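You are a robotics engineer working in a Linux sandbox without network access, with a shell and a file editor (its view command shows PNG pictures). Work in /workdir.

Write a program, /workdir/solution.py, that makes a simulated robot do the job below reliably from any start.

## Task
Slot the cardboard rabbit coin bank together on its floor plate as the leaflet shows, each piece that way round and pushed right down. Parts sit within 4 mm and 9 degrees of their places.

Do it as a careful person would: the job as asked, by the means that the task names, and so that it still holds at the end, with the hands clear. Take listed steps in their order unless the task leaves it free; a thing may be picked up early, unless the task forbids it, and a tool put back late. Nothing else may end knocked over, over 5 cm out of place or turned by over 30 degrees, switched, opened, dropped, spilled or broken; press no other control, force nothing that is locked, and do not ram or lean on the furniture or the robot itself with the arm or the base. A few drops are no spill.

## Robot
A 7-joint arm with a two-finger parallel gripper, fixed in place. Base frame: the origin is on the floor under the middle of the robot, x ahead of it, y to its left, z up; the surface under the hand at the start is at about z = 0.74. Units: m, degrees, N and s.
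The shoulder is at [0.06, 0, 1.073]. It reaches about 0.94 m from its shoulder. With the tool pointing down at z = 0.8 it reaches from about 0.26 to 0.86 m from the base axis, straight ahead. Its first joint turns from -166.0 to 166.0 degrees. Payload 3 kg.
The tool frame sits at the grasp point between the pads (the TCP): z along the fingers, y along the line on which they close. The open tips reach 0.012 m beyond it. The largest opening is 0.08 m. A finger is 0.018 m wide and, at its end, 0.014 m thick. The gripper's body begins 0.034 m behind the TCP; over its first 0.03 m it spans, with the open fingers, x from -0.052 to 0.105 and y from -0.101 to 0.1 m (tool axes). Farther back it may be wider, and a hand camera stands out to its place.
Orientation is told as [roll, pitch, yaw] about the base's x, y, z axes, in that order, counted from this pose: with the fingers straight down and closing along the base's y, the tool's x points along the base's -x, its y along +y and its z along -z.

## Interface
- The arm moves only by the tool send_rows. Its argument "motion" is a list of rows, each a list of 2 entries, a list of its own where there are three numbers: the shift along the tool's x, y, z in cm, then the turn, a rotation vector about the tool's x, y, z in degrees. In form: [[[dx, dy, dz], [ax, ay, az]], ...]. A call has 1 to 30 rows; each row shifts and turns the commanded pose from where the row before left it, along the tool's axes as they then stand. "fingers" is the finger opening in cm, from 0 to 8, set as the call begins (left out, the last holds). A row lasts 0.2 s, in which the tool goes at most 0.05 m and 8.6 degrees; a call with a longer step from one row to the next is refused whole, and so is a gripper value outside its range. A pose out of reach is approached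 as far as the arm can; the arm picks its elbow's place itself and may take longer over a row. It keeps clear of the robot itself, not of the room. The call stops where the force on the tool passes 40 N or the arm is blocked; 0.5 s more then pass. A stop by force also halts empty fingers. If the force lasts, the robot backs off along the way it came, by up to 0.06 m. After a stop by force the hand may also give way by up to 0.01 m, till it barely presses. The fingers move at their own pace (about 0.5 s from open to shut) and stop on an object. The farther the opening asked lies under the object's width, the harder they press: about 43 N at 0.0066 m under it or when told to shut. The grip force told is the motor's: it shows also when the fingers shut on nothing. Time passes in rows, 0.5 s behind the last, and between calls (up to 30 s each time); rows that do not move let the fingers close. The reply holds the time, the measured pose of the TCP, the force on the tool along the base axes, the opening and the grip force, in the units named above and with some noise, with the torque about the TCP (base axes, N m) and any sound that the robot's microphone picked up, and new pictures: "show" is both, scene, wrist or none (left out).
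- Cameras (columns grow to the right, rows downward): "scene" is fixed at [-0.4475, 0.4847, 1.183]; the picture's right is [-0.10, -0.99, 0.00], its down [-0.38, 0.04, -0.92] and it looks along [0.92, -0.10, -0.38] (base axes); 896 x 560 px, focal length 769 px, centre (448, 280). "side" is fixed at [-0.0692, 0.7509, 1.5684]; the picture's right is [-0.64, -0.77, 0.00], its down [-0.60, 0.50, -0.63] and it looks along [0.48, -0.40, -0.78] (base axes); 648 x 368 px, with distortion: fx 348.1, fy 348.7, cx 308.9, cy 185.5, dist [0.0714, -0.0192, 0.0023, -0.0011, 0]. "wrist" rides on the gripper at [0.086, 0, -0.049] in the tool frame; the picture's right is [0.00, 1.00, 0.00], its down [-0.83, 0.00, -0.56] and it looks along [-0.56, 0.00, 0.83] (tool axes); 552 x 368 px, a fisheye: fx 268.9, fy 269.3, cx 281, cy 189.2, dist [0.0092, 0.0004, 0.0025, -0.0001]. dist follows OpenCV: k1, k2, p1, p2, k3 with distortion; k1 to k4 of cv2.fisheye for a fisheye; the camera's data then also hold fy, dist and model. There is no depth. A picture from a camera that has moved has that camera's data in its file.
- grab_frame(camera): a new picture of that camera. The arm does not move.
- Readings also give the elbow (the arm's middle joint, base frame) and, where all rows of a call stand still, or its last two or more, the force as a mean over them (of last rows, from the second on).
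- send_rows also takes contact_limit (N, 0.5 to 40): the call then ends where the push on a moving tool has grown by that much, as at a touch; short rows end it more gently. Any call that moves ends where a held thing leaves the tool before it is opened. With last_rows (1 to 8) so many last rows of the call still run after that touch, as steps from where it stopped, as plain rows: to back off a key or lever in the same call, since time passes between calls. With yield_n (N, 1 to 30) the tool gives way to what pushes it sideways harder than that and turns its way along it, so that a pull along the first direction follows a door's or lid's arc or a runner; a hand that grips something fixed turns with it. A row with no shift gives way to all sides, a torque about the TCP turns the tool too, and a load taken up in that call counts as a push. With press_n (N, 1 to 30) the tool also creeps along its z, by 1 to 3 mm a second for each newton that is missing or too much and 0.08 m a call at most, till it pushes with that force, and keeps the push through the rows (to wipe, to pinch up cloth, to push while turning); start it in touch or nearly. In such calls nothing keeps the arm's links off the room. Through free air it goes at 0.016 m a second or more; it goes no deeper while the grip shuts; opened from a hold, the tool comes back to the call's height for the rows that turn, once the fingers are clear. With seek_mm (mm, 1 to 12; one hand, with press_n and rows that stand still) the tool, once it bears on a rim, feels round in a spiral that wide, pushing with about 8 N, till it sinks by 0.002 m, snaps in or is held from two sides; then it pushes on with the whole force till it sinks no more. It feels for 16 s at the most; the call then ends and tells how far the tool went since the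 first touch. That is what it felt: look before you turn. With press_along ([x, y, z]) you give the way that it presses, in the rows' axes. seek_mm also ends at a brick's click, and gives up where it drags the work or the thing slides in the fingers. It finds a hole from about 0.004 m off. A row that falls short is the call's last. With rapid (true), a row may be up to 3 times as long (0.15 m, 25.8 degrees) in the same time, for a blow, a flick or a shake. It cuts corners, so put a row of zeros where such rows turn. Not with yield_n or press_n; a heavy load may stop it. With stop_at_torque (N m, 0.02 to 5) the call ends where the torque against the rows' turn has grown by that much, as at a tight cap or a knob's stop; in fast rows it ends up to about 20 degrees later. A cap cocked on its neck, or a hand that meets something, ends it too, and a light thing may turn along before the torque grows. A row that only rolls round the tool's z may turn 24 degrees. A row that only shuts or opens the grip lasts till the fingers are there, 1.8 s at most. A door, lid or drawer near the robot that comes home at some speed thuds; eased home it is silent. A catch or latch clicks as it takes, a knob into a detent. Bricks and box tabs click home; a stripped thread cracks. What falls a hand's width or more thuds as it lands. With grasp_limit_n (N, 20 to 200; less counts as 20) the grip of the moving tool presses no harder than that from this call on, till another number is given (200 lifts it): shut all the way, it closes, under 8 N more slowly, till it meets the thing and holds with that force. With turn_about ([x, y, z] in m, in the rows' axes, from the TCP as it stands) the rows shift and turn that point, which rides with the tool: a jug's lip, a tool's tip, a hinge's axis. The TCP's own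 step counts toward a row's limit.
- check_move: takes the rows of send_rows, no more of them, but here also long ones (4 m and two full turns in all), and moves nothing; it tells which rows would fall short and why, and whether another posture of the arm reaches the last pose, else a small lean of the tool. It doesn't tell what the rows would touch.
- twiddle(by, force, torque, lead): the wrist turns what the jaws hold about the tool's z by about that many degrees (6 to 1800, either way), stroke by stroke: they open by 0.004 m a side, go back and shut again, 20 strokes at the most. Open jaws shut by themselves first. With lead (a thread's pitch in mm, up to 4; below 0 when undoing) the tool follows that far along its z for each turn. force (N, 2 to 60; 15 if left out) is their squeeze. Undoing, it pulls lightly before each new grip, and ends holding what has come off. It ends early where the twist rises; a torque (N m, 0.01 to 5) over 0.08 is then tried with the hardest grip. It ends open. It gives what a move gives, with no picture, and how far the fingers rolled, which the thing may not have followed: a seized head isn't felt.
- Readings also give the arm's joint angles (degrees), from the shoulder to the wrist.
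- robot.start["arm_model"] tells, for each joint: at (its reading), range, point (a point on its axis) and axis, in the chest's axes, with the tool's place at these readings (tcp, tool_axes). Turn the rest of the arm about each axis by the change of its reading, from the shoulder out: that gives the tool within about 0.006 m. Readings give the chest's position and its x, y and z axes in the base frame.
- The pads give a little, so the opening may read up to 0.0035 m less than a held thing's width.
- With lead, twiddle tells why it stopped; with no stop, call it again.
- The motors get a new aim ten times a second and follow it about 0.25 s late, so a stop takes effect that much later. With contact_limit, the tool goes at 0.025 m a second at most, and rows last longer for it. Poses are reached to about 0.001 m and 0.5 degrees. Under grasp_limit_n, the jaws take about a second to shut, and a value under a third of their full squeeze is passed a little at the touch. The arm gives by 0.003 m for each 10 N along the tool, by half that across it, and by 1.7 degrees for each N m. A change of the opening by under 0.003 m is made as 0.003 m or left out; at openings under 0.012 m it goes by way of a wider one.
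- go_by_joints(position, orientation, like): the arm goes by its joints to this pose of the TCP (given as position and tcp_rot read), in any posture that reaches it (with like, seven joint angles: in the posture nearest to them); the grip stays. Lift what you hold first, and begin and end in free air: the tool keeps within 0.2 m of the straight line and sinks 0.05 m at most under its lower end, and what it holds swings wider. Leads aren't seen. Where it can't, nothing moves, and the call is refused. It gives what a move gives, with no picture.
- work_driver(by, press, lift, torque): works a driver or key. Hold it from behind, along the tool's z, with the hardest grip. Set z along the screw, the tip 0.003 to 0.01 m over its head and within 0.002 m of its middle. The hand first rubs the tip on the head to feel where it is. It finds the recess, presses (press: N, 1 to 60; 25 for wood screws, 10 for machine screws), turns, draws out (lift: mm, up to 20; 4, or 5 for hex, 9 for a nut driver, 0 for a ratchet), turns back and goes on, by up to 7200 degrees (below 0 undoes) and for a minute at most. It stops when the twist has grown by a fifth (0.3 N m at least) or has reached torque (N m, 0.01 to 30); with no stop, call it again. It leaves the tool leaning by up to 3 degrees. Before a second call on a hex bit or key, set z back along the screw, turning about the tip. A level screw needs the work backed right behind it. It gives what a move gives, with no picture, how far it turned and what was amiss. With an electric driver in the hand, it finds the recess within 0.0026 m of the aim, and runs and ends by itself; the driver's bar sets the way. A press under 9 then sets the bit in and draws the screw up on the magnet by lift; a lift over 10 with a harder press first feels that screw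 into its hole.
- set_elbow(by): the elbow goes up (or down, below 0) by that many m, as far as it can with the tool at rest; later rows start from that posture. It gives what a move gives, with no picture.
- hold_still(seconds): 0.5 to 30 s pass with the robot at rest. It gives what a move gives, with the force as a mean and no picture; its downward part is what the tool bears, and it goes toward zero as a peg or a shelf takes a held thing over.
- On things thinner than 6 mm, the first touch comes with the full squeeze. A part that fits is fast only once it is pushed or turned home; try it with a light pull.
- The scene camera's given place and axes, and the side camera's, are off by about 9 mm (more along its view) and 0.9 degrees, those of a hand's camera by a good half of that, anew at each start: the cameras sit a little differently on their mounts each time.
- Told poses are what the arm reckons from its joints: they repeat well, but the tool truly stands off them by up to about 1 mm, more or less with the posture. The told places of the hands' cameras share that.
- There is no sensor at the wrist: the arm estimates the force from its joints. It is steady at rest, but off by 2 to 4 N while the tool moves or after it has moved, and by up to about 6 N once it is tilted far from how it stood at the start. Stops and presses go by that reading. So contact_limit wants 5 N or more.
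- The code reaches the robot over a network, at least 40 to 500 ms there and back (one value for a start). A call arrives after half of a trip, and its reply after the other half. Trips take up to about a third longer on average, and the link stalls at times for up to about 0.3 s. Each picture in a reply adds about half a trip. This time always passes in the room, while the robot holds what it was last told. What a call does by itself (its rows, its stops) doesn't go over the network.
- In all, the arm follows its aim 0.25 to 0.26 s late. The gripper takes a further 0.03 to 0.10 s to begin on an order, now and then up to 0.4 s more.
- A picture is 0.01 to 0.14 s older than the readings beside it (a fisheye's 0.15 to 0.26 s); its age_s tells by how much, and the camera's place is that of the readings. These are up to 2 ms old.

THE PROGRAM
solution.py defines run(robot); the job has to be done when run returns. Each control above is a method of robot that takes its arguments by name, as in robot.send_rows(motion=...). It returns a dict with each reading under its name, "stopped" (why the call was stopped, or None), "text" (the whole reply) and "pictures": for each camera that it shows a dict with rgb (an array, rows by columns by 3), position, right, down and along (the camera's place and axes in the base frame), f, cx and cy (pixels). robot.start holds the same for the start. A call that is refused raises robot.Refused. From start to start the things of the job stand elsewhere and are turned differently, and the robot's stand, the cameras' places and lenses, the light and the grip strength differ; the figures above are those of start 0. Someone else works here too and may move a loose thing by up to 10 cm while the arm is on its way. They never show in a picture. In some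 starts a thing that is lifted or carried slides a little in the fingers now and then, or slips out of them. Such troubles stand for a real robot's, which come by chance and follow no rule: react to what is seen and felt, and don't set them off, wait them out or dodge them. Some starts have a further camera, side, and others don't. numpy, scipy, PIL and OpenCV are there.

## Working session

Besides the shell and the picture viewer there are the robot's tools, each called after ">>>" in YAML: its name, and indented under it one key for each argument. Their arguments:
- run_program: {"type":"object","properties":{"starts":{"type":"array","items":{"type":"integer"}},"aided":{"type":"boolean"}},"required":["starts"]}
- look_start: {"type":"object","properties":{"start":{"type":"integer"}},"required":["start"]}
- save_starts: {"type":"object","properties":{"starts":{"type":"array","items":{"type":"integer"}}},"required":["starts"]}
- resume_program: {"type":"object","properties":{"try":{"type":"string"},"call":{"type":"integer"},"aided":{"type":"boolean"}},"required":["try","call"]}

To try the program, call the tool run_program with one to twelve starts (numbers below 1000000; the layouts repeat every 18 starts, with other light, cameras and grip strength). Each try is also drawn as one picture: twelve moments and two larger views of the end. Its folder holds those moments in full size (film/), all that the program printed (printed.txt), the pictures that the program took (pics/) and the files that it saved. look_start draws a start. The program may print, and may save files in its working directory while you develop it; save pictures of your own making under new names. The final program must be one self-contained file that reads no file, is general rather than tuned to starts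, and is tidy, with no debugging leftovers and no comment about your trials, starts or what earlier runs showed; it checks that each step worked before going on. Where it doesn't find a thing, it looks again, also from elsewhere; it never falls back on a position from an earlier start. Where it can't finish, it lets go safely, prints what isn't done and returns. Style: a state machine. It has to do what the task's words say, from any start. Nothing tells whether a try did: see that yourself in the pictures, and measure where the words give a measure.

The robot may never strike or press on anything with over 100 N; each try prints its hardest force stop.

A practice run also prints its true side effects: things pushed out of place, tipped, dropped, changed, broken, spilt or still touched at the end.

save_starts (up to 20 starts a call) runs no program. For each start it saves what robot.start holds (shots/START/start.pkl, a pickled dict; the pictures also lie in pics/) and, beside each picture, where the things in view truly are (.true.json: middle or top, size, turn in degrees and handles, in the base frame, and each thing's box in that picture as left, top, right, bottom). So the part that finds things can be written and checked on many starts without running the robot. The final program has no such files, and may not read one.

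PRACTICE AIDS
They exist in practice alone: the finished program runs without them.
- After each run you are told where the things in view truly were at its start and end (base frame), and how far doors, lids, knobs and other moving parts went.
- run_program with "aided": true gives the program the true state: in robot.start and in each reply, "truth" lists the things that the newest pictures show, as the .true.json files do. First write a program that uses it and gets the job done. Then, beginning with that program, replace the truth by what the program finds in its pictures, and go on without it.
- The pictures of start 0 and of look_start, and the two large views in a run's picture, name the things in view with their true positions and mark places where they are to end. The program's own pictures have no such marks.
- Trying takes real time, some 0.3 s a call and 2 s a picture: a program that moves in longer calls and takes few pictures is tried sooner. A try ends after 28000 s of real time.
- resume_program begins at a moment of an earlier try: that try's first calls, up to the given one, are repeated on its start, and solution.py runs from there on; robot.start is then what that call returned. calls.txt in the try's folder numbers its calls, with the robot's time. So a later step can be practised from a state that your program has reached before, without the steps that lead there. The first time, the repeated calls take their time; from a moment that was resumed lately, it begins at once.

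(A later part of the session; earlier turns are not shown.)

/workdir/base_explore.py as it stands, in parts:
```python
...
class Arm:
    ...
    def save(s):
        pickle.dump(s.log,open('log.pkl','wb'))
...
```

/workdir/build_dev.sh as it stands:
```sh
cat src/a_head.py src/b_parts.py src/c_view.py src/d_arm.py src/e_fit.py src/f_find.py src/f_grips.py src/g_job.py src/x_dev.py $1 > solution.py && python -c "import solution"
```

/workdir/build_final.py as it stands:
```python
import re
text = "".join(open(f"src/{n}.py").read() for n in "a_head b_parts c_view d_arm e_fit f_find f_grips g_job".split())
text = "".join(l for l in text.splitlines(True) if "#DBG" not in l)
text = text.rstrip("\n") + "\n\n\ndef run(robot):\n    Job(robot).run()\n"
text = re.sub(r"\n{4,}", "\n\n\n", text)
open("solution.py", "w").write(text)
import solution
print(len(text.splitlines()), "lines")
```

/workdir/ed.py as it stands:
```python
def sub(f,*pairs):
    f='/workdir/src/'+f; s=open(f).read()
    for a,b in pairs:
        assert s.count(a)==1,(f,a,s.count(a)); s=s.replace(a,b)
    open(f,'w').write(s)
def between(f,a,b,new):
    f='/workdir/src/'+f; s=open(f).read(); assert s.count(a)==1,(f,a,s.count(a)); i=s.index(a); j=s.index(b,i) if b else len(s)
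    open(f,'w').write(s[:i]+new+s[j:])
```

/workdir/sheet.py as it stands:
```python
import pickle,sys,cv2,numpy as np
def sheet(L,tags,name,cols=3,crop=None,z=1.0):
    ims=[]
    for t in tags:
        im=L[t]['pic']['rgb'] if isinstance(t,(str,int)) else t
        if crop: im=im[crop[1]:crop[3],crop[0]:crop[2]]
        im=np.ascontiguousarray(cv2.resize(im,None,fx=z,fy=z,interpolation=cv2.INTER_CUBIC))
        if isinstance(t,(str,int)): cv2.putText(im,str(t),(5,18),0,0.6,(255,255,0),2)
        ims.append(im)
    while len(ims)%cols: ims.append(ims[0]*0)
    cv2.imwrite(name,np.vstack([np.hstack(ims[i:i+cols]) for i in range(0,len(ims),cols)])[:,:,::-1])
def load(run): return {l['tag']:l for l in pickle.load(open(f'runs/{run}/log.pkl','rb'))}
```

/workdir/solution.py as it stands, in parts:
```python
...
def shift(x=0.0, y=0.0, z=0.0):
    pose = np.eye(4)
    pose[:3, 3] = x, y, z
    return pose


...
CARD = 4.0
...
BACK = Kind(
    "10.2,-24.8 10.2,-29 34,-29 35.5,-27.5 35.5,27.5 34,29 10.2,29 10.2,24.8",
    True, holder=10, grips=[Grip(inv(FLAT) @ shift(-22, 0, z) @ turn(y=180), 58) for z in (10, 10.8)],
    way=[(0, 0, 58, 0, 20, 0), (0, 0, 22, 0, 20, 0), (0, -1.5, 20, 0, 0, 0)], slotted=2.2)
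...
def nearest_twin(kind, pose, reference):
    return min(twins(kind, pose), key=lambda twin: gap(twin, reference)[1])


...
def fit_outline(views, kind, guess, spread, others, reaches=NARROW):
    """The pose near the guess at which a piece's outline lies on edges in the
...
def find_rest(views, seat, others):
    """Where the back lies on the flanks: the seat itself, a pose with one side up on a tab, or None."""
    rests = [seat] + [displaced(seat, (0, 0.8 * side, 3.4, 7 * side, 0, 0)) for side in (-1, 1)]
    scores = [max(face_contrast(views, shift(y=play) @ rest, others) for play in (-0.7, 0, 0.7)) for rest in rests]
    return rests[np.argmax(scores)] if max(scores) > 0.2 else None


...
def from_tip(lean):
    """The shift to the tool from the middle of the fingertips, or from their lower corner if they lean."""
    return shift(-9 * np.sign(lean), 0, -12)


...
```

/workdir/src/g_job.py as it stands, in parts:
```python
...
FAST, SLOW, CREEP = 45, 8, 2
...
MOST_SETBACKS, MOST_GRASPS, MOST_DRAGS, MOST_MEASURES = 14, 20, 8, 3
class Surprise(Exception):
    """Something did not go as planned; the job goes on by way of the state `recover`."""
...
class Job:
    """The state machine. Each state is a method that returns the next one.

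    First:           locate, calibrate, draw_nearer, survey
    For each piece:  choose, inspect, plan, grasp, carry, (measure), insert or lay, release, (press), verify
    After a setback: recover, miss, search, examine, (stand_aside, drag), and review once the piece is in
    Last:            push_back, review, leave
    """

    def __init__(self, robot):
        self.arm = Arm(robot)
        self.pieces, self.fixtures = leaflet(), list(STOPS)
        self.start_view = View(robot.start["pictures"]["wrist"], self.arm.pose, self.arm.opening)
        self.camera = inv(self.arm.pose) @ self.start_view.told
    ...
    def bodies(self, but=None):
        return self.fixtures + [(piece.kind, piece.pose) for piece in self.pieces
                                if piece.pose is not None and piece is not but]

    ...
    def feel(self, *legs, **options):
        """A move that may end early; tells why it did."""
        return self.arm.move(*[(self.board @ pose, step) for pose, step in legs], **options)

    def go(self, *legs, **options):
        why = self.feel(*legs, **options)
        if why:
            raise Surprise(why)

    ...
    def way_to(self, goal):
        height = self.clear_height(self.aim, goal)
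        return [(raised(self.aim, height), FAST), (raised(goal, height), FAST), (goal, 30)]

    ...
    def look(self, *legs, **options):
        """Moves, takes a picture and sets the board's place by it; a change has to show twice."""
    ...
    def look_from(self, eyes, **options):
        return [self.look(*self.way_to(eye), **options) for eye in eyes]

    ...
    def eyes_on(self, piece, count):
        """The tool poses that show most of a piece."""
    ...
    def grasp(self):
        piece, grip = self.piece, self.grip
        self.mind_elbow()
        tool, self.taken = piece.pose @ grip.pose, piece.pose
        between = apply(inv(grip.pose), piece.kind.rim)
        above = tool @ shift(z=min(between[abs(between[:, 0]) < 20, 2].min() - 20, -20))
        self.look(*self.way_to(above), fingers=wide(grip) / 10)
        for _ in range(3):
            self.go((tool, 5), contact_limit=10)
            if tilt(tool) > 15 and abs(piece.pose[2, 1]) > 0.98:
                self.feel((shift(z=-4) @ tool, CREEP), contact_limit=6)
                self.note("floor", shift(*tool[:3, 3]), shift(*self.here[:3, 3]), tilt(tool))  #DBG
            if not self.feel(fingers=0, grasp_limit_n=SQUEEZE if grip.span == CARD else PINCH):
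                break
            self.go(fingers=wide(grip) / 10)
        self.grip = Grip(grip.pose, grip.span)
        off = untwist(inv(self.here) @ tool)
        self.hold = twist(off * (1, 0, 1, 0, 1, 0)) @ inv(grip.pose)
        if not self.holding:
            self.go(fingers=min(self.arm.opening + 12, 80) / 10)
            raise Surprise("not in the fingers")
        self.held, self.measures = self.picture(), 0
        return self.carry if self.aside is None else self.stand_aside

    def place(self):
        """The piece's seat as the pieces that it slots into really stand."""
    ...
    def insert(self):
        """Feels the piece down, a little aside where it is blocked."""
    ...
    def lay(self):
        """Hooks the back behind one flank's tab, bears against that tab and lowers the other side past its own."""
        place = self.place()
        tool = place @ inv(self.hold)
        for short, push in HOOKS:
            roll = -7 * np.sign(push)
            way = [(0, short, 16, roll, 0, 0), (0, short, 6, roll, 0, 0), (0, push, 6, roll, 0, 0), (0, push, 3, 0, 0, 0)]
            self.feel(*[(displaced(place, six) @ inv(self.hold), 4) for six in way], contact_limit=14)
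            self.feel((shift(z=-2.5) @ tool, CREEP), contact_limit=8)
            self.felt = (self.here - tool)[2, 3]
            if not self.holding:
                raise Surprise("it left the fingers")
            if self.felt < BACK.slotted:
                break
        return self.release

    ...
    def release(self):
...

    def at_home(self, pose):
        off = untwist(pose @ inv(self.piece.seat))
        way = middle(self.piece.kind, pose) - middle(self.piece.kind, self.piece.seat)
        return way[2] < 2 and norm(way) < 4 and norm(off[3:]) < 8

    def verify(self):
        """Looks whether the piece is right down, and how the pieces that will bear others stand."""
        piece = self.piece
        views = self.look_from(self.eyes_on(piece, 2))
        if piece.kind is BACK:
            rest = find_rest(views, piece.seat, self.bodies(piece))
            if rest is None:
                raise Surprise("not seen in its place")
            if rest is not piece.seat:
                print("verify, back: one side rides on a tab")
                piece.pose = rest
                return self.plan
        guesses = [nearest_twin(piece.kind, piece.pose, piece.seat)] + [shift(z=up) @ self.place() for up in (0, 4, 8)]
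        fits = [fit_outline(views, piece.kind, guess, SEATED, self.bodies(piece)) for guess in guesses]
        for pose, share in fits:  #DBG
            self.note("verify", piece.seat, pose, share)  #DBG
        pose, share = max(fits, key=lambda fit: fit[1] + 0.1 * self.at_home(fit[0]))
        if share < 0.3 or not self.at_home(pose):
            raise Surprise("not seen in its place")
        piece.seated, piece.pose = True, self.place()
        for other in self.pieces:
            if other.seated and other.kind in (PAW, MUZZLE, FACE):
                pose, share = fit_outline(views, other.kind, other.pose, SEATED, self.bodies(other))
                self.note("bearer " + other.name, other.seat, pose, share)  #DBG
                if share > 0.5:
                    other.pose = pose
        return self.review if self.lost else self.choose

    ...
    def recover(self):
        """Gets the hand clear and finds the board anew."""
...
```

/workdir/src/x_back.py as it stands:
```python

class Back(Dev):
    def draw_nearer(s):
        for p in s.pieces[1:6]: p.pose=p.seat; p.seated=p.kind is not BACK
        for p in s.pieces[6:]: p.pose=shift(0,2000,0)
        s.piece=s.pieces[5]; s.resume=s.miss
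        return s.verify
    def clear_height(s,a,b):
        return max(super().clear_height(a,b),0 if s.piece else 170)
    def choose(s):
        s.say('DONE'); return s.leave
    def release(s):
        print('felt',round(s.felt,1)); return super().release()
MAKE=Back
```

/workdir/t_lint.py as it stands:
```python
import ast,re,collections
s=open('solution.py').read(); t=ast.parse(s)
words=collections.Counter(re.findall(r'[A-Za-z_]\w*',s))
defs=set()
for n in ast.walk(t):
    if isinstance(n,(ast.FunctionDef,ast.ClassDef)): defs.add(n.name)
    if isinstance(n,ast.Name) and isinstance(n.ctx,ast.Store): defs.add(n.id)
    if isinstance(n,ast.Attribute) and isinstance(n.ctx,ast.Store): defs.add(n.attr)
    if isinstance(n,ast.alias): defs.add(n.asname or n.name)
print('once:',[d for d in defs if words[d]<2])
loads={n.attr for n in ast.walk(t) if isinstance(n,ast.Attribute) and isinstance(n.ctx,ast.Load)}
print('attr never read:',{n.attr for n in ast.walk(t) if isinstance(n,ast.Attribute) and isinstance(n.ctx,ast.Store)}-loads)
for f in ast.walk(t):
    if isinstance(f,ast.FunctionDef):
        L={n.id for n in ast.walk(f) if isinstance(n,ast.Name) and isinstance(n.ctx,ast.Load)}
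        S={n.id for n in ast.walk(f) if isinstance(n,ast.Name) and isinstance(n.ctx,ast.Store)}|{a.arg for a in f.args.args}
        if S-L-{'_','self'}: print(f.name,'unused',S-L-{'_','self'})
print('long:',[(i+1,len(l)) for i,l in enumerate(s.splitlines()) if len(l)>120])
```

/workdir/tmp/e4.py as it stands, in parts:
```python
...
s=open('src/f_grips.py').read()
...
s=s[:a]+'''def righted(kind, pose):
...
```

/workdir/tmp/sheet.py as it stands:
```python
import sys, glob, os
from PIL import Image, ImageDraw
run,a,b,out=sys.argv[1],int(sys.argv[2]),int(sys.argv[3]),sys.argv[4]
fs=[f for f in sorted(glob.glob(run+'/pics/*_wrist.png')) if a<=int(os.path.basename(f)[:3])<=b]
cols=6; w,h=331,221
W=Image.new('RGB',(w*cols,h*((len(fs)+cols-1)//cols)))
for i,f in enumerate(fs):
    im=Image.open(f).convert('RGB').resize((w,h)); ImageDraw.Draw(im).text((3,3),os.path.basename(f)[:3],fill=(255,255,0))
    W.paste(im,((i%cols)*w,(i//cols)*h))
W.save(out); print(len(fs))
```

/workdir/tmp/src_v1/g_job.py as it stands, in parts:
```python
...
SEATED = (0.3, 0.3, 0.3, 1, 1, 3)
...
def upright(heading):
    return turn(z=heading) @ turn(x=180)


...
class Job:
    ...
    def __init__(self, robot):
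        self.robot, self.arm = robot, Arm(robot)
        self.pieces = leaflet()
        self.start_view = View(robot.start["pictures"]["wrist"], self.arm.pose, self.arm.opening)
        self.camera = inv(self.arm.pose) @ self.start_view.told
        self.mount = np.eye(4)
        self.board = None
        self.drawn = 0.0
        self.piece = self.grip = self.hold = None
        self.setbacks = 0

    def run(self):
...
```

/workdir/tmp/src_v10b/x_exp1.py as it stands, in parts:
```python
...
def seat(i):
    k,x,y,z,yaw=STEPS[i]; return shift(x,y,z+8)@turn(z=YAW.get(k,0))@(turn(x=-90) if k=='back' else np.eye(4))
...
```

```bash
cd /workdir; cp solution.py tmp/dev_044.py; cp tmp/solution_042.py solution.py; grep -n "" runs/044_start462/log.txt | cut -c1-210 | sed -n '/== verify/,$p' | head -48; echo; grep -n "" runs/045_start465/log.txt | cut -c1-210 | sed -n '/== verify/,$p' | head -30; python tmp/sheet.py runs/044_start462 0 45 tmp/s1.png; ls runs/044_start462/pics | grep png | head -24 | tr '\n' ' '
```

```text
14:== verify back
15:   call 6 {'show': 'wrist'} t 367.6 F [-0.3, -0.4, -1.1] w 0.0801 0.0 j [58.5, 6.6, -12.8, 139.6, 2.8, 21.9, -1.5]  
16:   pic 4 verify0
17:   call 7 {'show': 'wrist'} t 370.0 F [-0.2, 0.5, -0.7] w 0.0801 0.1 j [54.2, 8.0, -12.4, 136.4, 17.8, 27.2, -48.2]  
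18:   pic 4 verify1
19:== plan back
20:== grasp back
21:   grip span 58 tool [22.   0.4 89.3 -7.   0.  -0. ] aside None
22:   call 14 {'show': 'wrist', 'fingers': 6.95} t 374.1 F [1.6, 0.2, -1.7] w 0.0692 0.1 j [49.6, 28.4, -7.6, 111.7, 4.5, 47.5, -95.8]  
23:   pic 4 grasp0
24:   call 4 {'contact_limit': 10} t 375.9 F [-0.5, 0.7, -1.5] w 0.0692 0.0 j [49.1, 30.1, -7.0, 112.5, 4.9, 44.5, -96.0]  
25:   call 1 {'fingers': 0, 'grasp_limit_n': 20} t 377.5 F [-0.1, 0.9, -1.5] w 0.0574 18.0 j [49.1, 30.1, -7.0, 112.5, 4.9, 44.5, -96.1]  
26:   call 3 {'show': 'wrist'} t 379.0 F [-0.2, 0.9, -1.5] w 0.0574 17.7 j [49.1, 30.1, -7.0, 112.5, 4.9, 44.5, -96.1]  
27:   pic 4 grasp1
28:== carry back
29:   call 14 {'show': 'wrist'} t 382.7 F [0.6, 0.6, -1.5] w 0.0571 17.6 j [37.2, 23.9, 0.9, 115.5, 27.2, 46.6, -117.0]  
30:   pic 4 carry0
31:   measured [-2.   0.1 -0.5] share 0.82 at [ 23.   0. 136.] 
32:== insert back
33:   call 13 {'contact_limit': 14} t 386.3 F [-0.4, 0.5, -0.3] w 0.0571 17.7 j [52.7, 26.0, -10.6, 118.6, 8.4, 36.3, -98.2]  
34:== lay back
35:   call 7 {'contact_limit': 14} t 388.5 F [-0.3, 0.1, -0.2] w 0.0571 17.8 j [52.1, 28.2, -9.7, 118.2, 8.4, 34.2, -98.2]  
36:   call 3 {'contact_limit': 8} t 389.9 F [0.0, -1.5, 4.6] w 0.0571 17.4 j [51.9, 28.5, -9.6, 118.0, 8.4, 34.2, -98.2]  
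37:== release back
38:   call 1 {} t 390.9 F [-0.3, -1.2, -0.1] w 0.0571 17.3 j [51.9, 28.5, -9.6, 118.1, 8.4, 34.1, -98.2]  
39:   call 1 {'fingers': 8.0} t 392.1 F [-0.4, -1.2, -1.2] w 0.0801 0.1 j [51.9, 28.4, -9.5, 118.1, 8.4, 34.1, -98.2]  
40:   call 6 {} t 394.1 F [-0.4, -0.2, -1.3] w 0.0801 0.2 j [52.1, 23.1, -10.0, 118.5, 6.5, 39.0, -96.9]  
41:== verify back
42:   call 17 {'show': 'wrist'} t 398.7 F [0.9, 0.4, -0.8] w 0.0801 0.1 j [67.0, 7.1, -21.1, 139.1, 6.1, 22.9, -3.8]  
43:   pic 4 verify2
44:   call 8 {'show': 'wrist'} t 401.2 F [0.6, 0.1, -1.3] w 0.0801 0.0 j [57.4, 7.9, -15.4, 136.6, 18.0, 26.9, -48.2]  
45:   pic 4 verify3
46:== recover back
47:   call 5 {} t 403.3 F [-0.4, -0.7, -1.0] w 0.0801 0.1 j [57.4, 3.5, -16.0, 135.9, 13.6, 31.5, -44.6]  
48:   call 8 {'show': 'wrist'} t 405.6 F [-0.1, 0.4, -1.4] w 0.0801 0.1 j [61.8, -10.9, -17.7, 145.8, -4.7, 44.7, 2.6]  
49:   pic 4 recover0
50:== miss back
51:== search back
52:   call 7 {'show': 'wrist', 'fingers': 8} t 408.9 F [-0.4, -0.1, -0.2] w 0.0801 0.1 j [62.3, 14.0, -14.8, 125.6, 5.8, 41.9, 28.7]  
53:   pic 4 search0
54:   call 12 {'show': 'wrist', 'fingers': 8} t 412.2 F [-0.2, 0.9, -1.1] w 0.0801 0.0 j [51.4, 12.3, -8.7, 127.5, 1.9, 41.0, -33.5]  
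55:   pic 4 search1
56:   call 11 {'show': 'wrist', 'fingers': 8} t 415.4 F [-0.3, 0.1, -0.2] w 0.0801 0.0 j [43.1, 17.7, -3.5, 119.7, 0.4, 42.5, -95.4]  
57:   pic 4 search2
58:   call 11 {'show': 'wrist', 'fingers': 8} t 418.6 F [-0.1, 0.8, -1.2] w 0.0801 0.1 j [36.7, 24.2, 5.2, 109.5, -3.8, 45.8, -150.8]  
59:   pic 4 search3
60:   call 11 {'show': 'wrist', 'fingers': 8} t 421.8 F [0.3, -0.5, -0.8] w 0.0801 0.0 j [31.3, 26.0, 15.7, 107.9, -8.8, 46.3, -203.7]  
61:   pic 4 search4

14:== verify back
15:   call 4 {'show': 'wrist'} t 350.9 F [2.9, -1.2, 0.1] w 0.0802 0.0 j [28.0, 15.1, 16.2, 126.7, -8.9, 27.0, 6.1]  
16:   pic 4 verify0
17:   call 8 {'show': 'wrist'} t 353.3 F [0.0, -1.0, -0.9] w 0.0802 0.1 j [16.0, 17.5, 25.1, 123.9, -1.4, 30.3, -34.6]  
18:   pic 4 verify1
19:== plan back
20:== grasp back
21:   grip span 62.5 tool [-23.7   1.2  89.9  -6.9  -1.5 -24. ] aside [   0.  -138.     2.8  -52.4  -90.7   90.7]
22:   call 11 {'show': 'wrist', 'fingers': np.float64(7.401005293529584)} t 365.8 F [0.6, -1.8, -0.9] w 0.0741 0.1 j [25.3, 39.6, 24.5, 96.4, -18.3, 55.7, -53.8]  
23:   pic 4 grasp0
24:   call 4 {'contact_limit': 10} t 367.3 F [1.9, -0.9, -0.5] w 0.0741 0.0 j [25.9, 40.9, 23.8, 97.3, -19.4, 53.2, -53.0]  
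25:   call 1 {'fingers': 0, 'grasp_limit_n': 20} t 373.0 F [4.8, 0.3, 1.3] w 0.0536 15.7 j [25.8, 40.9, 23.9, 97.1, -19.6, 52.9, -53.5]  
26:   call 1 {'fingers': 6.56} t 374.9 F [1.7, -0.7, 0.1] w 0.0654 0.1 j [25.7, 40.7, 23.9, 97.6, -19.9, 52.2, -53.7]  
27:== recover back
28:   call 4 {} t 376.5 F [1.8, -0.2, -0.1] w 0.0654 0.0 j [25.5, 38.6, 24.5, 97.2, -18.6, 55.5, -53.4]  
29:   call 14 {'show': 'wrist'} t 379.9 F [3.0, -0.2, -0.8] w 0.0654 0.1 j [21.4, -1.0, 23.0, 134.5, 0.7, 47.3, -0.5]  
30:   pic 4 recover0
31:== stand_aside back
32:   call 15 {'show': 'wrist'} t 384.4 F [2.8, -3.1, -1.7] w 0.0654 0.1 j [27.1, 27.0, 16.5, 129.8, -17.8, 25.5, 6.9]  
33:   pic 4 stand_aside0
34:   call 19 {'contact_limit': 6} t 389.0 F [2.0, -2.0, 0.1] w 0.0654 0.1 j [29.2, 32.3, 13.9, 128.2, -20.2, 21.6, 8.9]  
35:   down [-0.  -0.1  1.4 -0.1  0.1  0.1] 0.0
36:   call 1 {'fingers': np.float64(7.401005293529584)} t 390.1 F [2.0, -2.2, -0.1] w 0.0733 0.1 j [29.2, 32.3, 13.9, 128.2, -20.2, 21.6, 8.9]  
37:   call 6 {} t 391.9 F [3.4, -2.1, -1.2] w 0.0733 0.0 j [26.5, 25.7, 17.3, 130.2, -16.9, 26.2, 6.4]  
38:== miss back
39:== search back
40:   call 8 {'show': 'wrist', 'fingers': 8} t 394.4 F [2.0, -2.5, -0.9] w 0.0794 0.1 j [20.4, 0.6, 23.8, 143.0, -0.1, 37.3, -0.4]  
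41:   pic 4 search0
42:   call 8 {'show': 'wrist', 'fingers': 8} t 396.8 F [0.8, -1.2, -0.2] w 0.0794 0.1 j [18.9, 1.7, 22.9, 141.8, -2.2, 37.5, -31.5]  
43:   pic 4 search1
131_wrist.png 132_wrist.png 133_wrist.png 135_wrist.png 136_wrist.png 137_wrist.png 138_wrist.png 139_wrist.png 141_wrist.png 144_wrist.png 145_wrist.png 153_wrist.png 154_wrist.png 156_wrist.png 157_wrist.png 158_wrist.png 160_wrist.png 161_wrist.png 162_wrist.png 165_wrist.png 166_wrist.png 167_wrist.png 168_wrist.png 169_wrist.png Traceback (most recent call last):
    fh = fp.fileno()
         ^^^^^^^^^
AttributeError: '_idat' object has no attribute 'fileno'

During handling of the above exception, another exception occurred:

Traceback (most recent call last):
  File "/workdir/tmp/sheet.py", line 10, in <module>
    W.save(out); print(len(fs))
    ~~~~~~^^^^^
ValueError: cannot write empty image
```

```bash
cd /workdir; python - <<'E'
from PIL import Image, ImageDraw
fs=['138','141','144','145','153','154']
W=Image.new('RGB',(552*3,368*2))
for i,f in enumerate(fs):
    im=Image.open(f'runs/044_start462/pics/{f}_wrist.png').convert('RGB'); ImageDraw.Draw(im).text((3,3),f,fill=(255,255,0))
    W.paste(im,((i%3)*552,(i//3)*368))
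W.save('tmp/s1.png')
E
grep "^==" runs/044_start462/log.txt | awk '{printf "%s ",$2}'; echo; grep "^==" runs/045_start465/log.txt | awk '{printf "%s ",$2}'
```

```text
locate calibrate draw_nearer verify plan grasp carry insert lay release verify recover miss search examine search examine search examine search examine examine examine examine search examine search examine examine examine examine search examine search examine search examine search examine examine examine examine search examine search push_back 
locate calibrate draw_nearer verify plan grasp recover stand_aside miss search examine verify review choose 
```

View /workdir/tmp/s1.png

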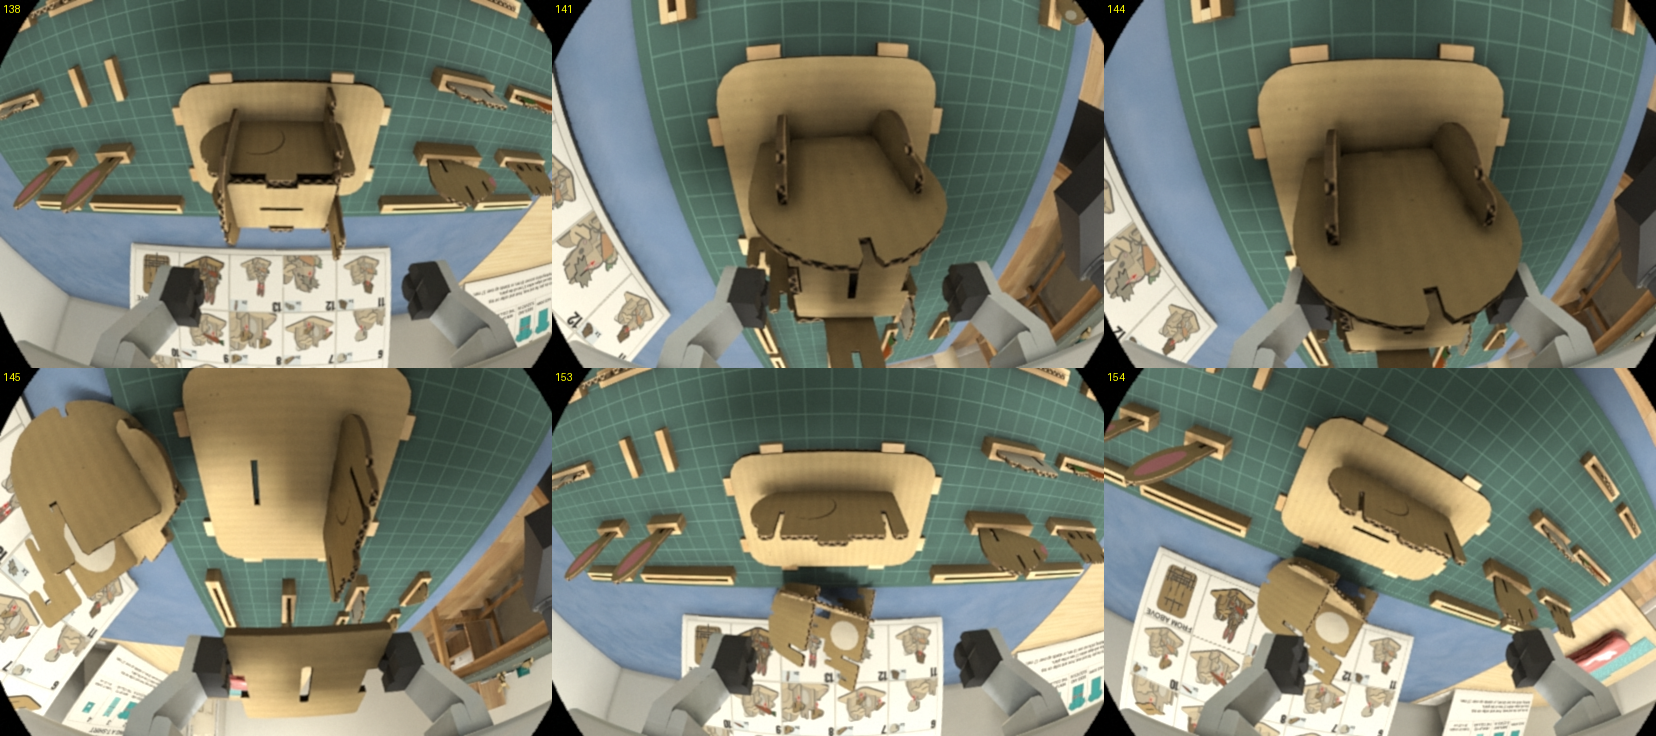

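```bash
cd /workdir; cat > tmp/e2.py <<'E'
import sys; sys.path.insert(0,'/workdir')
from ed import *
between('g_job.py','    def verify(self):','        piece.seated, piece.pose = True, self.place()','''    def find_seated(self, views):
        """The pose in which the views show the piece right down, or None."""
        piece = self.piece
        guesses = [nearest_twin(piece.kind, piece.pose, piece.seat)] + [shift(z=up) @ self.place() for up in (0, 4, 8)]
        fits = [fit_outline(views, piece.kind, guess, SEATED, self.bodies(piece)) for guess in guesses]
        pose, share = max(fits, key=lambda fit: fit[1] + 0.1 * self.at_home(fit[0]))
        return pose if share >= 0.3 and self.at_home(pose) else None

    def verify(self):
        """Looks whether the piece is right down, and how the pieces that will bear others stand."""
        piece = self.piece
        views = self.look_from(self.eyes_on(piece, 2))
        pose = find_rest(views, piece.seat, self.bodies(piece)) if piece.kind is BACK else self.find_seated(views)
        if pose is None:
            raise Surprise("not seen in its place")
        if piece.kind is BACK and pose is not piece.seat:
            print("verify, back: one side rides on a tab")
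            piece.pose = pose
            return self.settle if self.drags < MOST_DRAGS else self.push_back
''')
sub('g_job.py',
("    def at_home(self, pose):",'''    def settle(self):
        """Rubs the back's raised side off its tab with shut fingertips; a grip would catch the flank as well."""
        piece = self.piece
        self.drags += 1
        side = np.sign((piece.pose - piece.seat)[1, 3])
        touch = shift(*piece.seat[:3, 3] + (0, 9 * side, CARD / 2)) @ upright(0) @ from_tip(0)
        rub = shift(y=-3 * side)
        self.look(*self.way_to(shift(z=25) @ touch), fingers=0)
        self.feel((shift(z=12) @ touch, 5), (shift(z=-2) @ touch, CREEP), contact_limit=6)
        self.feel((rub @ shift(z=-1) @ self.here, CREEP), contact_limit=14)
        self.feel((rub @ shift(z=-2) @ touch, CREEP), contact_limit=6)
        self.go((shift(z=25) @ self.aim, SLOW))
        return self.verify

    def at_home(self, pose):'''),
("(press), verify\n","(press), verify, (settle)\n"),
("""            self.go(fingers=min(self.arm.opening + 12, 80) / 10)
""","""            self.hold = None
            self.go(fingers=min(self.arm.opening + 12, 80) / 10)
"""),
("""            way = [(0, short, 16, roll, 0, 0), (0, short, 6, roll, 0, 0), (0, push, 6, roll, 0, 0), (0, push, 3, 0, 0, 0)]
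""","""            way = [(0, short, 16, roll, 0, 0), (0, short, 6, roll, 0, 0),
                   (0, push, 6, roll, 0, 0), (0, push, 3, 0, 0, 0)]
"""))
sub('x_back.py',("    def release(s):","    def recover(s): return s.leave\n    def settle(s):\n        if s.drags>=2: return s.leave\n        return super().settle()\n    def release(s):"))
E
python tmp/e2.py && sh build_dev.sh src/x_back.py; grep -n "For each piece" solution.py
```

```text
1310:    For each piece:  choose, inspect, plan, grasp, carry, (measure), insert or lay, release, (press), verify, (settle)
```

>>> resume_program:
  try: "runs/043_start465"
  call: 105

```text
start 465: the program ran to its end; ended at 389 s after 22 calls; force stops 0; side effects: none; picture: runs/046_start465/film.png
truly, at the start (base frame, m): rabbit flank middle [0.482, 0.667, 0.789], turned -45.0 degrees; rabbit flank middle [0.38, 0.77, 0.789], turned -45.0 degrees; rabbit chest middle [0.74, 0.409, 0.804], turned -45.0 degrees; rabbit rump middle [0.839, 0.31, 0.797], turned -45.0 degrees; hind foot middle [0.327, 0.484, 0.763], turned -45.0 degrees; hind foot middle [0.256, 0.554, 0.763], turned -45.0 degrees; rabbit tail middle [0.383, 0.54, 0.771], turned -45.0 degrees; front paw middle [0.553, 0.257, 0.768], turned -45.0 degrees; front paw middle [0.617, 0.194, 0.768], turned -45.0 degrees; rabbit carrot middle [0.291, 0.632, 0.763], turned -45.0 degrees; rabbit muzzle middle [0.429, 0.608, 0.788], turned -45.0 degrees; rabbit face middle [0.341, 0.696, 0.783], turned -45.0 degrees; whisker piece middle [0.701, 0.222, 0.765], turned -45.0 degrees; rabbit ear middle [0.684, 0.353, 0.793], turned -45.0 degrees; rabbit ear middle [0.744, 0.293, 0.793], turned -45.0 degrees; slotted rabbit back middle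 [0.613, 0.31, 0.759], turned -45.0 degrees
truly, at the end (base frame, m): rabbit flank middle [0.546, 0.468, 0.788], turned -45.0 degrees; rabbit flank middle [0.508, 0.43, 0.788], turned -45.0 degrees; rabbit chest middle [0.496, 0.48, 0.81], turned -135.0 degrees; rabbit rump middle [0.55, 0.426, 0.803], turned -135.0 degrees; hind foot middle [0.297, 0.453, 0.763], turned -45.0 degrees; hind foot middle [0.226, 0.524, 0.763], turned -45.0 degrees; rabbit tail middle [0.353, 0.51, 0.771], turned -45.0 degrees; front paw middle [0.523, 0.227, 0.768], turned -45.0 degrees; front paw middle [0.587, 0.163, 0.768], turned -45.0 degrees; rabbit carrot middle [0.261, 0.602, 0.763], turned -45.0 degrees; rabbit muzzle middle [0.399, 0.577, 0.788], turned -46.0 degrees; rabbit face middle [0.311, 0.665, 0.783], turned -45.0 degrees; whisker piece middle [0.671, 0.192, 0.765], turned -45.0 degrees; rabbit ear middle [0.653, 0.322, 0.793], turned -45.0 degrees; rabbit ear middle [0.714, 0.262, 0.793], turned -45.0 degrees; slotted rabbit back middle [0.523, 0.453, 0.823], turned 135.0 degrees
verify, back: one side rides on a tab
verify, back: one side rides on a tab
Not done: tail, far foot, near foot, far paw, near paw, carrot, muzzle, face, whiskers, far ear, near ear
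drawn 0.0 probes 0 t 389.1
```

```bash
cd /workdir; cut -c1-170 $(ls -d runs/046*)/log.txt | sed -n '/== verify/,$p' | head -40
```

```text
== verify back
   call 4 {'show': 'wrist'} t 351.9 F [1.8, -2.2, -1.8] w 0.0802 0.0 j [27.8, 15.3, 16.4, 126.6, -8.6, 27.2, 5.8]  
   pic 4 verify0
   call 8 {'show': 'wrist'} t 354.2 F [-1.1, -3.5, -0.8] w 0.0802 0.0 j [16.1, 17.8, 25.1, 123.4, -1.5, 31.0, -34.4]  
   pic 4 verify1
== settle back
   call 14 {'show': 'wrist', 'fingers': 0} t 357.9 F [-0.3, -2.9, -0.9] w 0.0 0.0 j [19.9, 34.2, 26.3, 106.8, -20.8, 43.9, -77.5]  
   pic 4 settle0
   call 11 {'contact_limit': 6} t 360.7 F [2.9, -2.0, 0.4] w 0.0 0.0 j [20.6, 36.5, 25.4, 106.1, -21.9, 42.5, -76.9] STOP stopped in row 10: the force on the tool changed
   call 2 {'contact_limit': 14} t 361.7 F [-0.7, -1.7, 2.3] w 0.0 0.8 j [20.8, 36.8, 25.4, 105.5, -21.9, 42.7, -76.9]  
   call 4 {'contact_limit': 6} t 363.0 F [1.1, -0.4, 0.7] w 0.0 0.1 j [20.8, 36.8, 25.4, 105.4, -21.9, 42.8, -76.9] STOP stopped in row 3: the force on the tool changed b
   call 4 {} t 364.5 F [1.8, -1.9, -1.7] w 0.0 0.0 j [19.9, 34.2, 26.6, 105.8, -20.6, 44.9, -77.7]  
== verify back
   call 17 {'show': 'wrist'} t 368.8 F [3.2, -1.3, -1.6] w 0.0 0.2 j [29.2, 14.3, 15.2, 127.1, -8.2, 27.3, 5.1]  
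   pic 4 verify2
   call 7 {'show': 'wrist'} t 370.9 F [0.1, -1.7, 1.1] w 0.0 0.0 j [17.6, 17.1, 23.5, 123.6, 0.0, 31.3, -35.2]  
   pic 4 verify3
== settle back
   call 14 {'show': 'wrist', 'fingers': 0} t 374.6 F [1.8, -1.0, -1.3] w 0.0 0.0 j [19.9, 34.5, 26.4, 106.4, -21.0, 44.1, -77.6]  
   pic 4 settle1
   call 10 {'contact_limit': 6} t 377.0 F [0.9, -1.1, 2.1] w 0.0 0.1 j [20.5, 36.2, 25.6, 106.4, -22.0, 42.4, -76.9] STOP stopped in row 8: the force on the tool changed 
   call 2 {'contact_limit': 14} t 378.1 F [-0.1, -3.4, 1.6] w 0.0 0.1 j [20.6, 36.6, 25.5, 105.8, -22.0, 42.7, -77.0]  
   call 5 {'contact_limit': 6} t 379.6 F [2.3, -1.1, 0.7] w 0.0 0.1 j [21.1, 36.6, 25.1, 105.9, -22.4, 42.3, -76.1] STOP stopped in row 4: the force on the tool changed b
   call 4 {} t 381.0 F [1.0, -2.6, -1.3] w 0.0 0.0 j [20.1, 33.9, 26.4, 106.2, -21.0, 44.5, -76.9]  
== verify back
   call 17 {'show': 'wrist'} t 385.3 F [2.4, -1.5, -1.7] w 0.0 0.0 j [28.6, 14.3, 15.6, 126.8, -7.4, 27.8, 4.3]  
   pic 4 verify4
   call 7 {'show': 'wrist'} t 387.5 F [-0.4, -1.6, -0.2] w 0.0 0.0 j [17.6, 17.0, 23.6, 123.8, -0.3, 30.8, -35.0]  
   pic 4 verify5
== choose back
DONE
   call 4 {} t 389.1 F [1.3, -0.5, -1.8] w 0.0 0.1 j [15.2, 3.9, 25.6, 116.0, 6.1, 50.8, -37.7]  
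```

```bash
cd /workdir; python - <<'E'
import sys; sys.path.insert(0,'/workdir')
from ed import *
sub('g_job.py',("rub = shift(y=-3 * side)","rub = shift(y=-4.5 * side)"),("rub @ shift(z=-1) @ self.here","rub @ shift(z=-1.5) @ self.here"),
("    For each piece:  choose, inspect, plan, grasp, carry, (measure), insert or lay, release, (press), verify, (settle)","    For each piece:  choose, inspect, plan, grasp, carry, (measure), insert, (lay), release, (press), verify, (settle)"))
sub('x_back.py',("s.drags>=2","s.drags>=3"))
E
sh build_dev.sh src/x_back.py
```

```text
(no output)
```

>>> resume_program:
  try: "runs/043_start462"
  call: 102

```text
start 462: the program ran to its end; ended at 389 s after 15 calls; force stops 0; side effects: none; picture: runs/047_start462/film.png
truly, at the start (base frame, m): rabbit flank middle [0.412, 0.597, 0.789], turned -45.0 degrees; rabbit flank middle [0.309, 0.699, 0.789], turned -45.0 degrees; rabbit chest middle [0.67, 0.339, 0.804], turned -45.0 degrees; rabbit rump middle [0.769, 0.24, 0.797], turned -45.0 degrees; hind foot middle [0.256, 0.413, 0.763], turned -45.0 degrees; hind foot middle [0.185, 0.484, 0.763], turned -45.0 degrees; rabbit tail middle [0.313, 0.469, 0.771], turned -45.0 degrees; front paw middle [0.482, 0.187, 0.768], turned -45.0 degrees; front paw middle [0.546, 0.123, 0.768], turned -45.0 degrees; rabbit carrot middle [0.221, 0.561, 0.763], turned -45.0 degrees; rabbit muzzle middle [0.358, 0.537, 0.788], turned -45.0 degrees; rabbit face middle [0.27, 0.625, 0.783], turned -45.0 degrees; whisker piece middle [0.631, 0.151, 0.765], turned -45.0 degrees; rabbit ear middle [0.613, 0.282, 0.793], turned -45.0 degrees; rabbit ear middle [0.673, 0.222, 0.793], turned -45.0 degrees; slotted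 rabbit back middle [0.542, 0.24, 0.759], turned -45.0 degrees
truly, at the end (base frame, m): rabbit flank middle [0.506, 0.428, 0.788], turned -45.0 degrees; rabbit flank middle [0.468, 0.389, 0.788], turned -45.0 degrees; rabbit chest middle [0.456, 0.44, 0.81], turned -135.0 degrees; rabbit rump middle [0.509, 0.386, 0.803], turned -135.0 degrees; hind foot middle [0.256, 0.413, 0.763], turned -45.0 degrees; hind foot middle [0.185, 0.484, 0.763], turned -45.0 degrees; rabbit tail middle [0.313, 0.469, 0.771], turned -45.0 degrees; front paw middle [0.482, 0.187, 0.768], turned -45.0 degrees; front paw middle [0.546, 0.123, 0.768], turned -45.0 degrees; rabbit carrot middle [0.221, 0.561, 0.763], turned -45.0 degrees; rabbit muzzle middle [0.358, 0.537, 0.788], turned -45.0 degrees; rabbit face middle [0.27, 0.625, 0.783], turned -45.0 degrees; whisker piece middle [0.631, 0.151, 0.765], turned -45.0 degrees; rabbit ear middle [0.613, 0.282, 0.793], turned -45.0 degrees; rabbit ear middle [0.673, 0.222, 0.793], turned -45.0 degrees; slotted rabbit back middle [0.483, 0.413, 0.823], turned 135.0 degrees
verify, back: one side rides on a tab
Not done: tail, far foot, near foot, far paw, near paw, carrot, muzzle, face, whiskers, far ear, near ear
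drawn 0.0 probes 0 t 388.9
```

```bash
cd /workdir; cut -c1-120 $(ls -d runs/047*)/log.txt | sed -n '/== settle/,$p' | head -22; python build_final.py; python t_lint.py; diff tmp/solution_042.py solution.py
```

```text
== settle back
   call 14 {'show': 'wrist', 'fingers': 0} t 372.8 F [-0.9, -0.2, -0.9] w 0.0 17.2 j [49.3, 23.4, -4.9, 120.6, 3.4, 36.2
   pic 4 settle0
   call 10 {'contact_limit': 6} t 375.6 F [0.0, -0.5, -0.2] w 0.0 17.3 j [48.8, 25.7, -4.4, 120.4, 3.5, 34.0, -93.2] STO
   call 3 {'contact_limit': 14} t 377.1 F [-1.2, -1.7, 2.2] w 0.0 16.9 j [48.7, 26.3, -4.3, 119.4, 3.5, 34.6, -93.2]  
   call 4 {'contact_limit': 6} t 378.7 F [0.8, -0.2, -0.7] w 0.0 17.7 j [48.6, 26.3, -4.2, 119.5, 3.4, 34.4, -93.1] STOP
   call 4 {} t 380.3 F [-0.9, 0.3, -1.0] w 0.0 17.3 j [48.5, 23.3, -4.2, 119.7, 2.8, 37.1, -92.7]  
== verify back
   call 17 {'show': 'wrist'} t 384.7 F [0.7, 0.3, -0.5] w 0.0 17.7 j [58.5, 6.1, -12.8, 139.5, 1.8, 22.7, -0.6]  
   pic 4 verify2
   call 7 {'show': 'wrist'} t 387.1 F [0.5, 0.9, 0.0] w 0.0 17.1 j [49.7, 7.0, -8.0, 136.9, 16.2, 27.2, -46.9]  
   pic 4 verify3
== choose back
DONE
   call 4 {} t 388.9 F [0.1, -0.3, -1.7] w 0.0 17.4 j [48.1, -7.4, -7.6, 129.2, 7.5, 48.6, -38.8]  
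1991 lines
once: []
attr never read: set()
long: []
48a49,53
> def displaced(pose, six):
>     """A pose shifted, and turned about its own origin, along the board's axes."""
>     return shift(*pose[:3, 3]) @ twist(six) @ shift(*-pose[:3, 3]) @ pose
> 
> 
178,179c183
<     way=[(0, 0, 58, 0, 20, 0), (0, 0, 22, 0, 20, 0), (0, -1.5, 20, 0, 0, 0), (0, -1.5, 16, -7, 0, 0),
<          (0, -1.5, 6, -7, 0, 0), (0, 0.8, 6, -7, 0, 0), (0, 0.8, 3, 0, 0, 0)], slotted=2.2)
---
>     way=[(0, 0, 58, 0, 20, 0), (0, 0, 22, 0, 20, 0), (0, -1.5, 20, 0, 0, 0)], slotted=2.2)
732a737,759
> def face_contrast(views, pose, others):
>     """How clearly the back's light top face, at a pose, stands out from its long sides and its coin slot."""
>     long_side = abs(BACK.outward[:, 2]) > 0.9
>     rim, outward = BACK.rim[long_side], BACK.outward[long_side]
>     slot = np.linspace((-14, 0, 0), (14, 0, 0), 50)
>     top = shift(z=CARD / 2) @ pose
>     light = apply(top, np.vstack([rim - 1.5 * outward, slot + (0, 0, 4), slot - (0, 0, 4)]))
>     dark = apply(top, np.vstack([rim + 1.5 * outward, slot, slot]))
>     steps = []
>     for view in views:
>         pixels = view.project(light)
>         seen = ~hidden(light, view.pose[:3, 3], others) & ~view.behind_fingers(pixels)
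>         steps += list((sample(view.grey, pixels) - sample(view.grey, view.project(dark)))[seen])
>     return np.clip(steps, -0.6, 0.6).sum() / max(len(steps), 40)
> 
> 
> def find_rest(views, seat, others):
>     """Where the back lies on the flanks: the seat itself, a pose with one side up on a tab, or None."""
>     rests = [seat] + [displaced(seat, (0, 0.8 * side, 3.4, 7 * side, 0, 0)) for side in (-1, 1)]
>     scores = [max(face_contrast(views, shift(y=play) @ rest, others) for play in (-0.7, 0, 0.7)) for rest in rests]
>     return rests[np.argmax(scores)] if max(scores) > 0.2 else None
> 
> 
1258a1286
> HOOKS = [(-1.5, 0.8), (-3, 2.2), (3, -2.2), (-4, 3.2), (4, -3.2)]
1270,1274d1297
< def displaced(pose, six):
<     """A pose shifted, and turned about its own origin, along the board's axes."""
<     return shift(*pose[:3, 3]) @ twist(six) @ shift(*-pose[:3, 3]) @ pose
< 
< 
1279c1302
<     For each piece:  choose, inspect, plan, grasp, carry, (measure), insert, release, (press), verify
---
>     For each piece:  choose, inspect, plan, grasp, carry, (measure), insert, (lay), release, (press), verify, (settle)
1634a1658
>             self.hold = None
1722a1747,1748
>         if kind is BACK:
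>             return self.lay
1737,1738d1762
<         if kind is BACK and self.felt < 20:
<             return self.release
1744a1769,1785
>     def lay(self):
>         """Hooks the back behind one flank's tab, bears against that tab and lowers the other side past its own."""
>         place = self.place()
>         tool = place @ inv(self.hold)
>         for short, push in HOOKS:
>             roll = -7 * np.sign(push)
>             way = [(0, short, 16, roll, 0, 0), (0, short, 6, roll, 0, 0),
>                    (0, push, 6, roll, 0, 0), (0, push, 3, 0, 0, 0)]
>             self.feel(*[(displaced(place, six) @ inv(self.hold), 4) for six in way], contact_limit=14)
>             self.feel((shift(z=-2.5) @ tool, CREEP), contact_limit=8)
>             self.felt = (self.here - tool)[2, 3]
>             if not self.holding:
>                 raise Surprise("it left the fingers")
>             if self.felt < BACK.slotted:
>                 break
>         return self.release
> 
1770a1812,1825
>     def settle(self):
>         """Rubs the back's raised side off its tab with shut fingertips; a grip would catch the flank as well."""
>         piece = self.piece
>         self.drags += 1
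>         side = np.sign((piece.pose - piece.seat)[1, 3])
>         touch = shift(*piece.seat[:3, 3] + (0, 9 * side, CARD / 2)) @ upright(0) @ from_tip(0)
>         rub = shift(y=-4.5 * side)
>         self.look(*self.way_to(shift(z=25) @ touch), fingers=0)
>         self.feel((shift(z=12) @ touch, 5), (shift(z=-2) @ touch, CREEP), contact_limit=6)
>         self.feel((rub @ shift(z=-1.5) @ self.here, CREEP), contact_limit=14)
>         self.feel((rub @ shift(z=-2) @ touch, CREEP), contact_limit=6)
>         self.go((shift(z=25) @ self.aim, SLOW))
>         return self.verify
> 
1776,1777c1831,1832
<     def verify(self):
<         """Looks whether the piece is right down, and how the pieces that will bear others stand."""
---
>     def find_seated(self, views):
>         """The pose in which the views show the piece right down, or None."""
1779d1833
<         views = self.look_from(self.eyes_on(piece, 2))
1783c1837,1844
<         if share < 0.3 or not self.at_home(pose):
---
>         return pose if share >= 0.3 and self.at_home(pose) else None
> 
>     def verify(self):
>         """Looks whether the piece is right down, and how the pieces that will bear others stand."""
>         piece = self.piece
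>         views = self.look_from(self.eyes_on(piece, 2))
>         pose = find_rest(views, piece.seat, self.bodies(piece)) if piece.kind is BACK else self.find_seated(views)
>         if pose is None:
1784a1846,1849
>         if piece.kind is BACK and pose is not piece.seat:
>             print("verify, back: one side rides on a tab")
>             piece.pose = pose
>             return self.settle if self.drags < MOST_DRAGS else self.push_back
1800c1865,1869
<                 piece.doubted = fit_outline(views, piece.kind, piece.pose, SEATED, self.bodies(piece))[1] < 0.2
---
>                 others = self.bodies(piece)
>                 if piece.kind is BACK:
>                     piece.doubted = find_rest(views, piece.seat, others) is not piece.seat
>                 else:
>                     piece.doubted = fit_outline(views, piece.kind, piece.pose, SEATED, others)[1] < 0.2
```

```bash
cd /workdir; cp solution.py tmp/solution_048.py; cp -r src tmp/src_v11; python -c "import solution"; grep -c "DBG\|pickle\|open(" solution.py
```

```text
0
```

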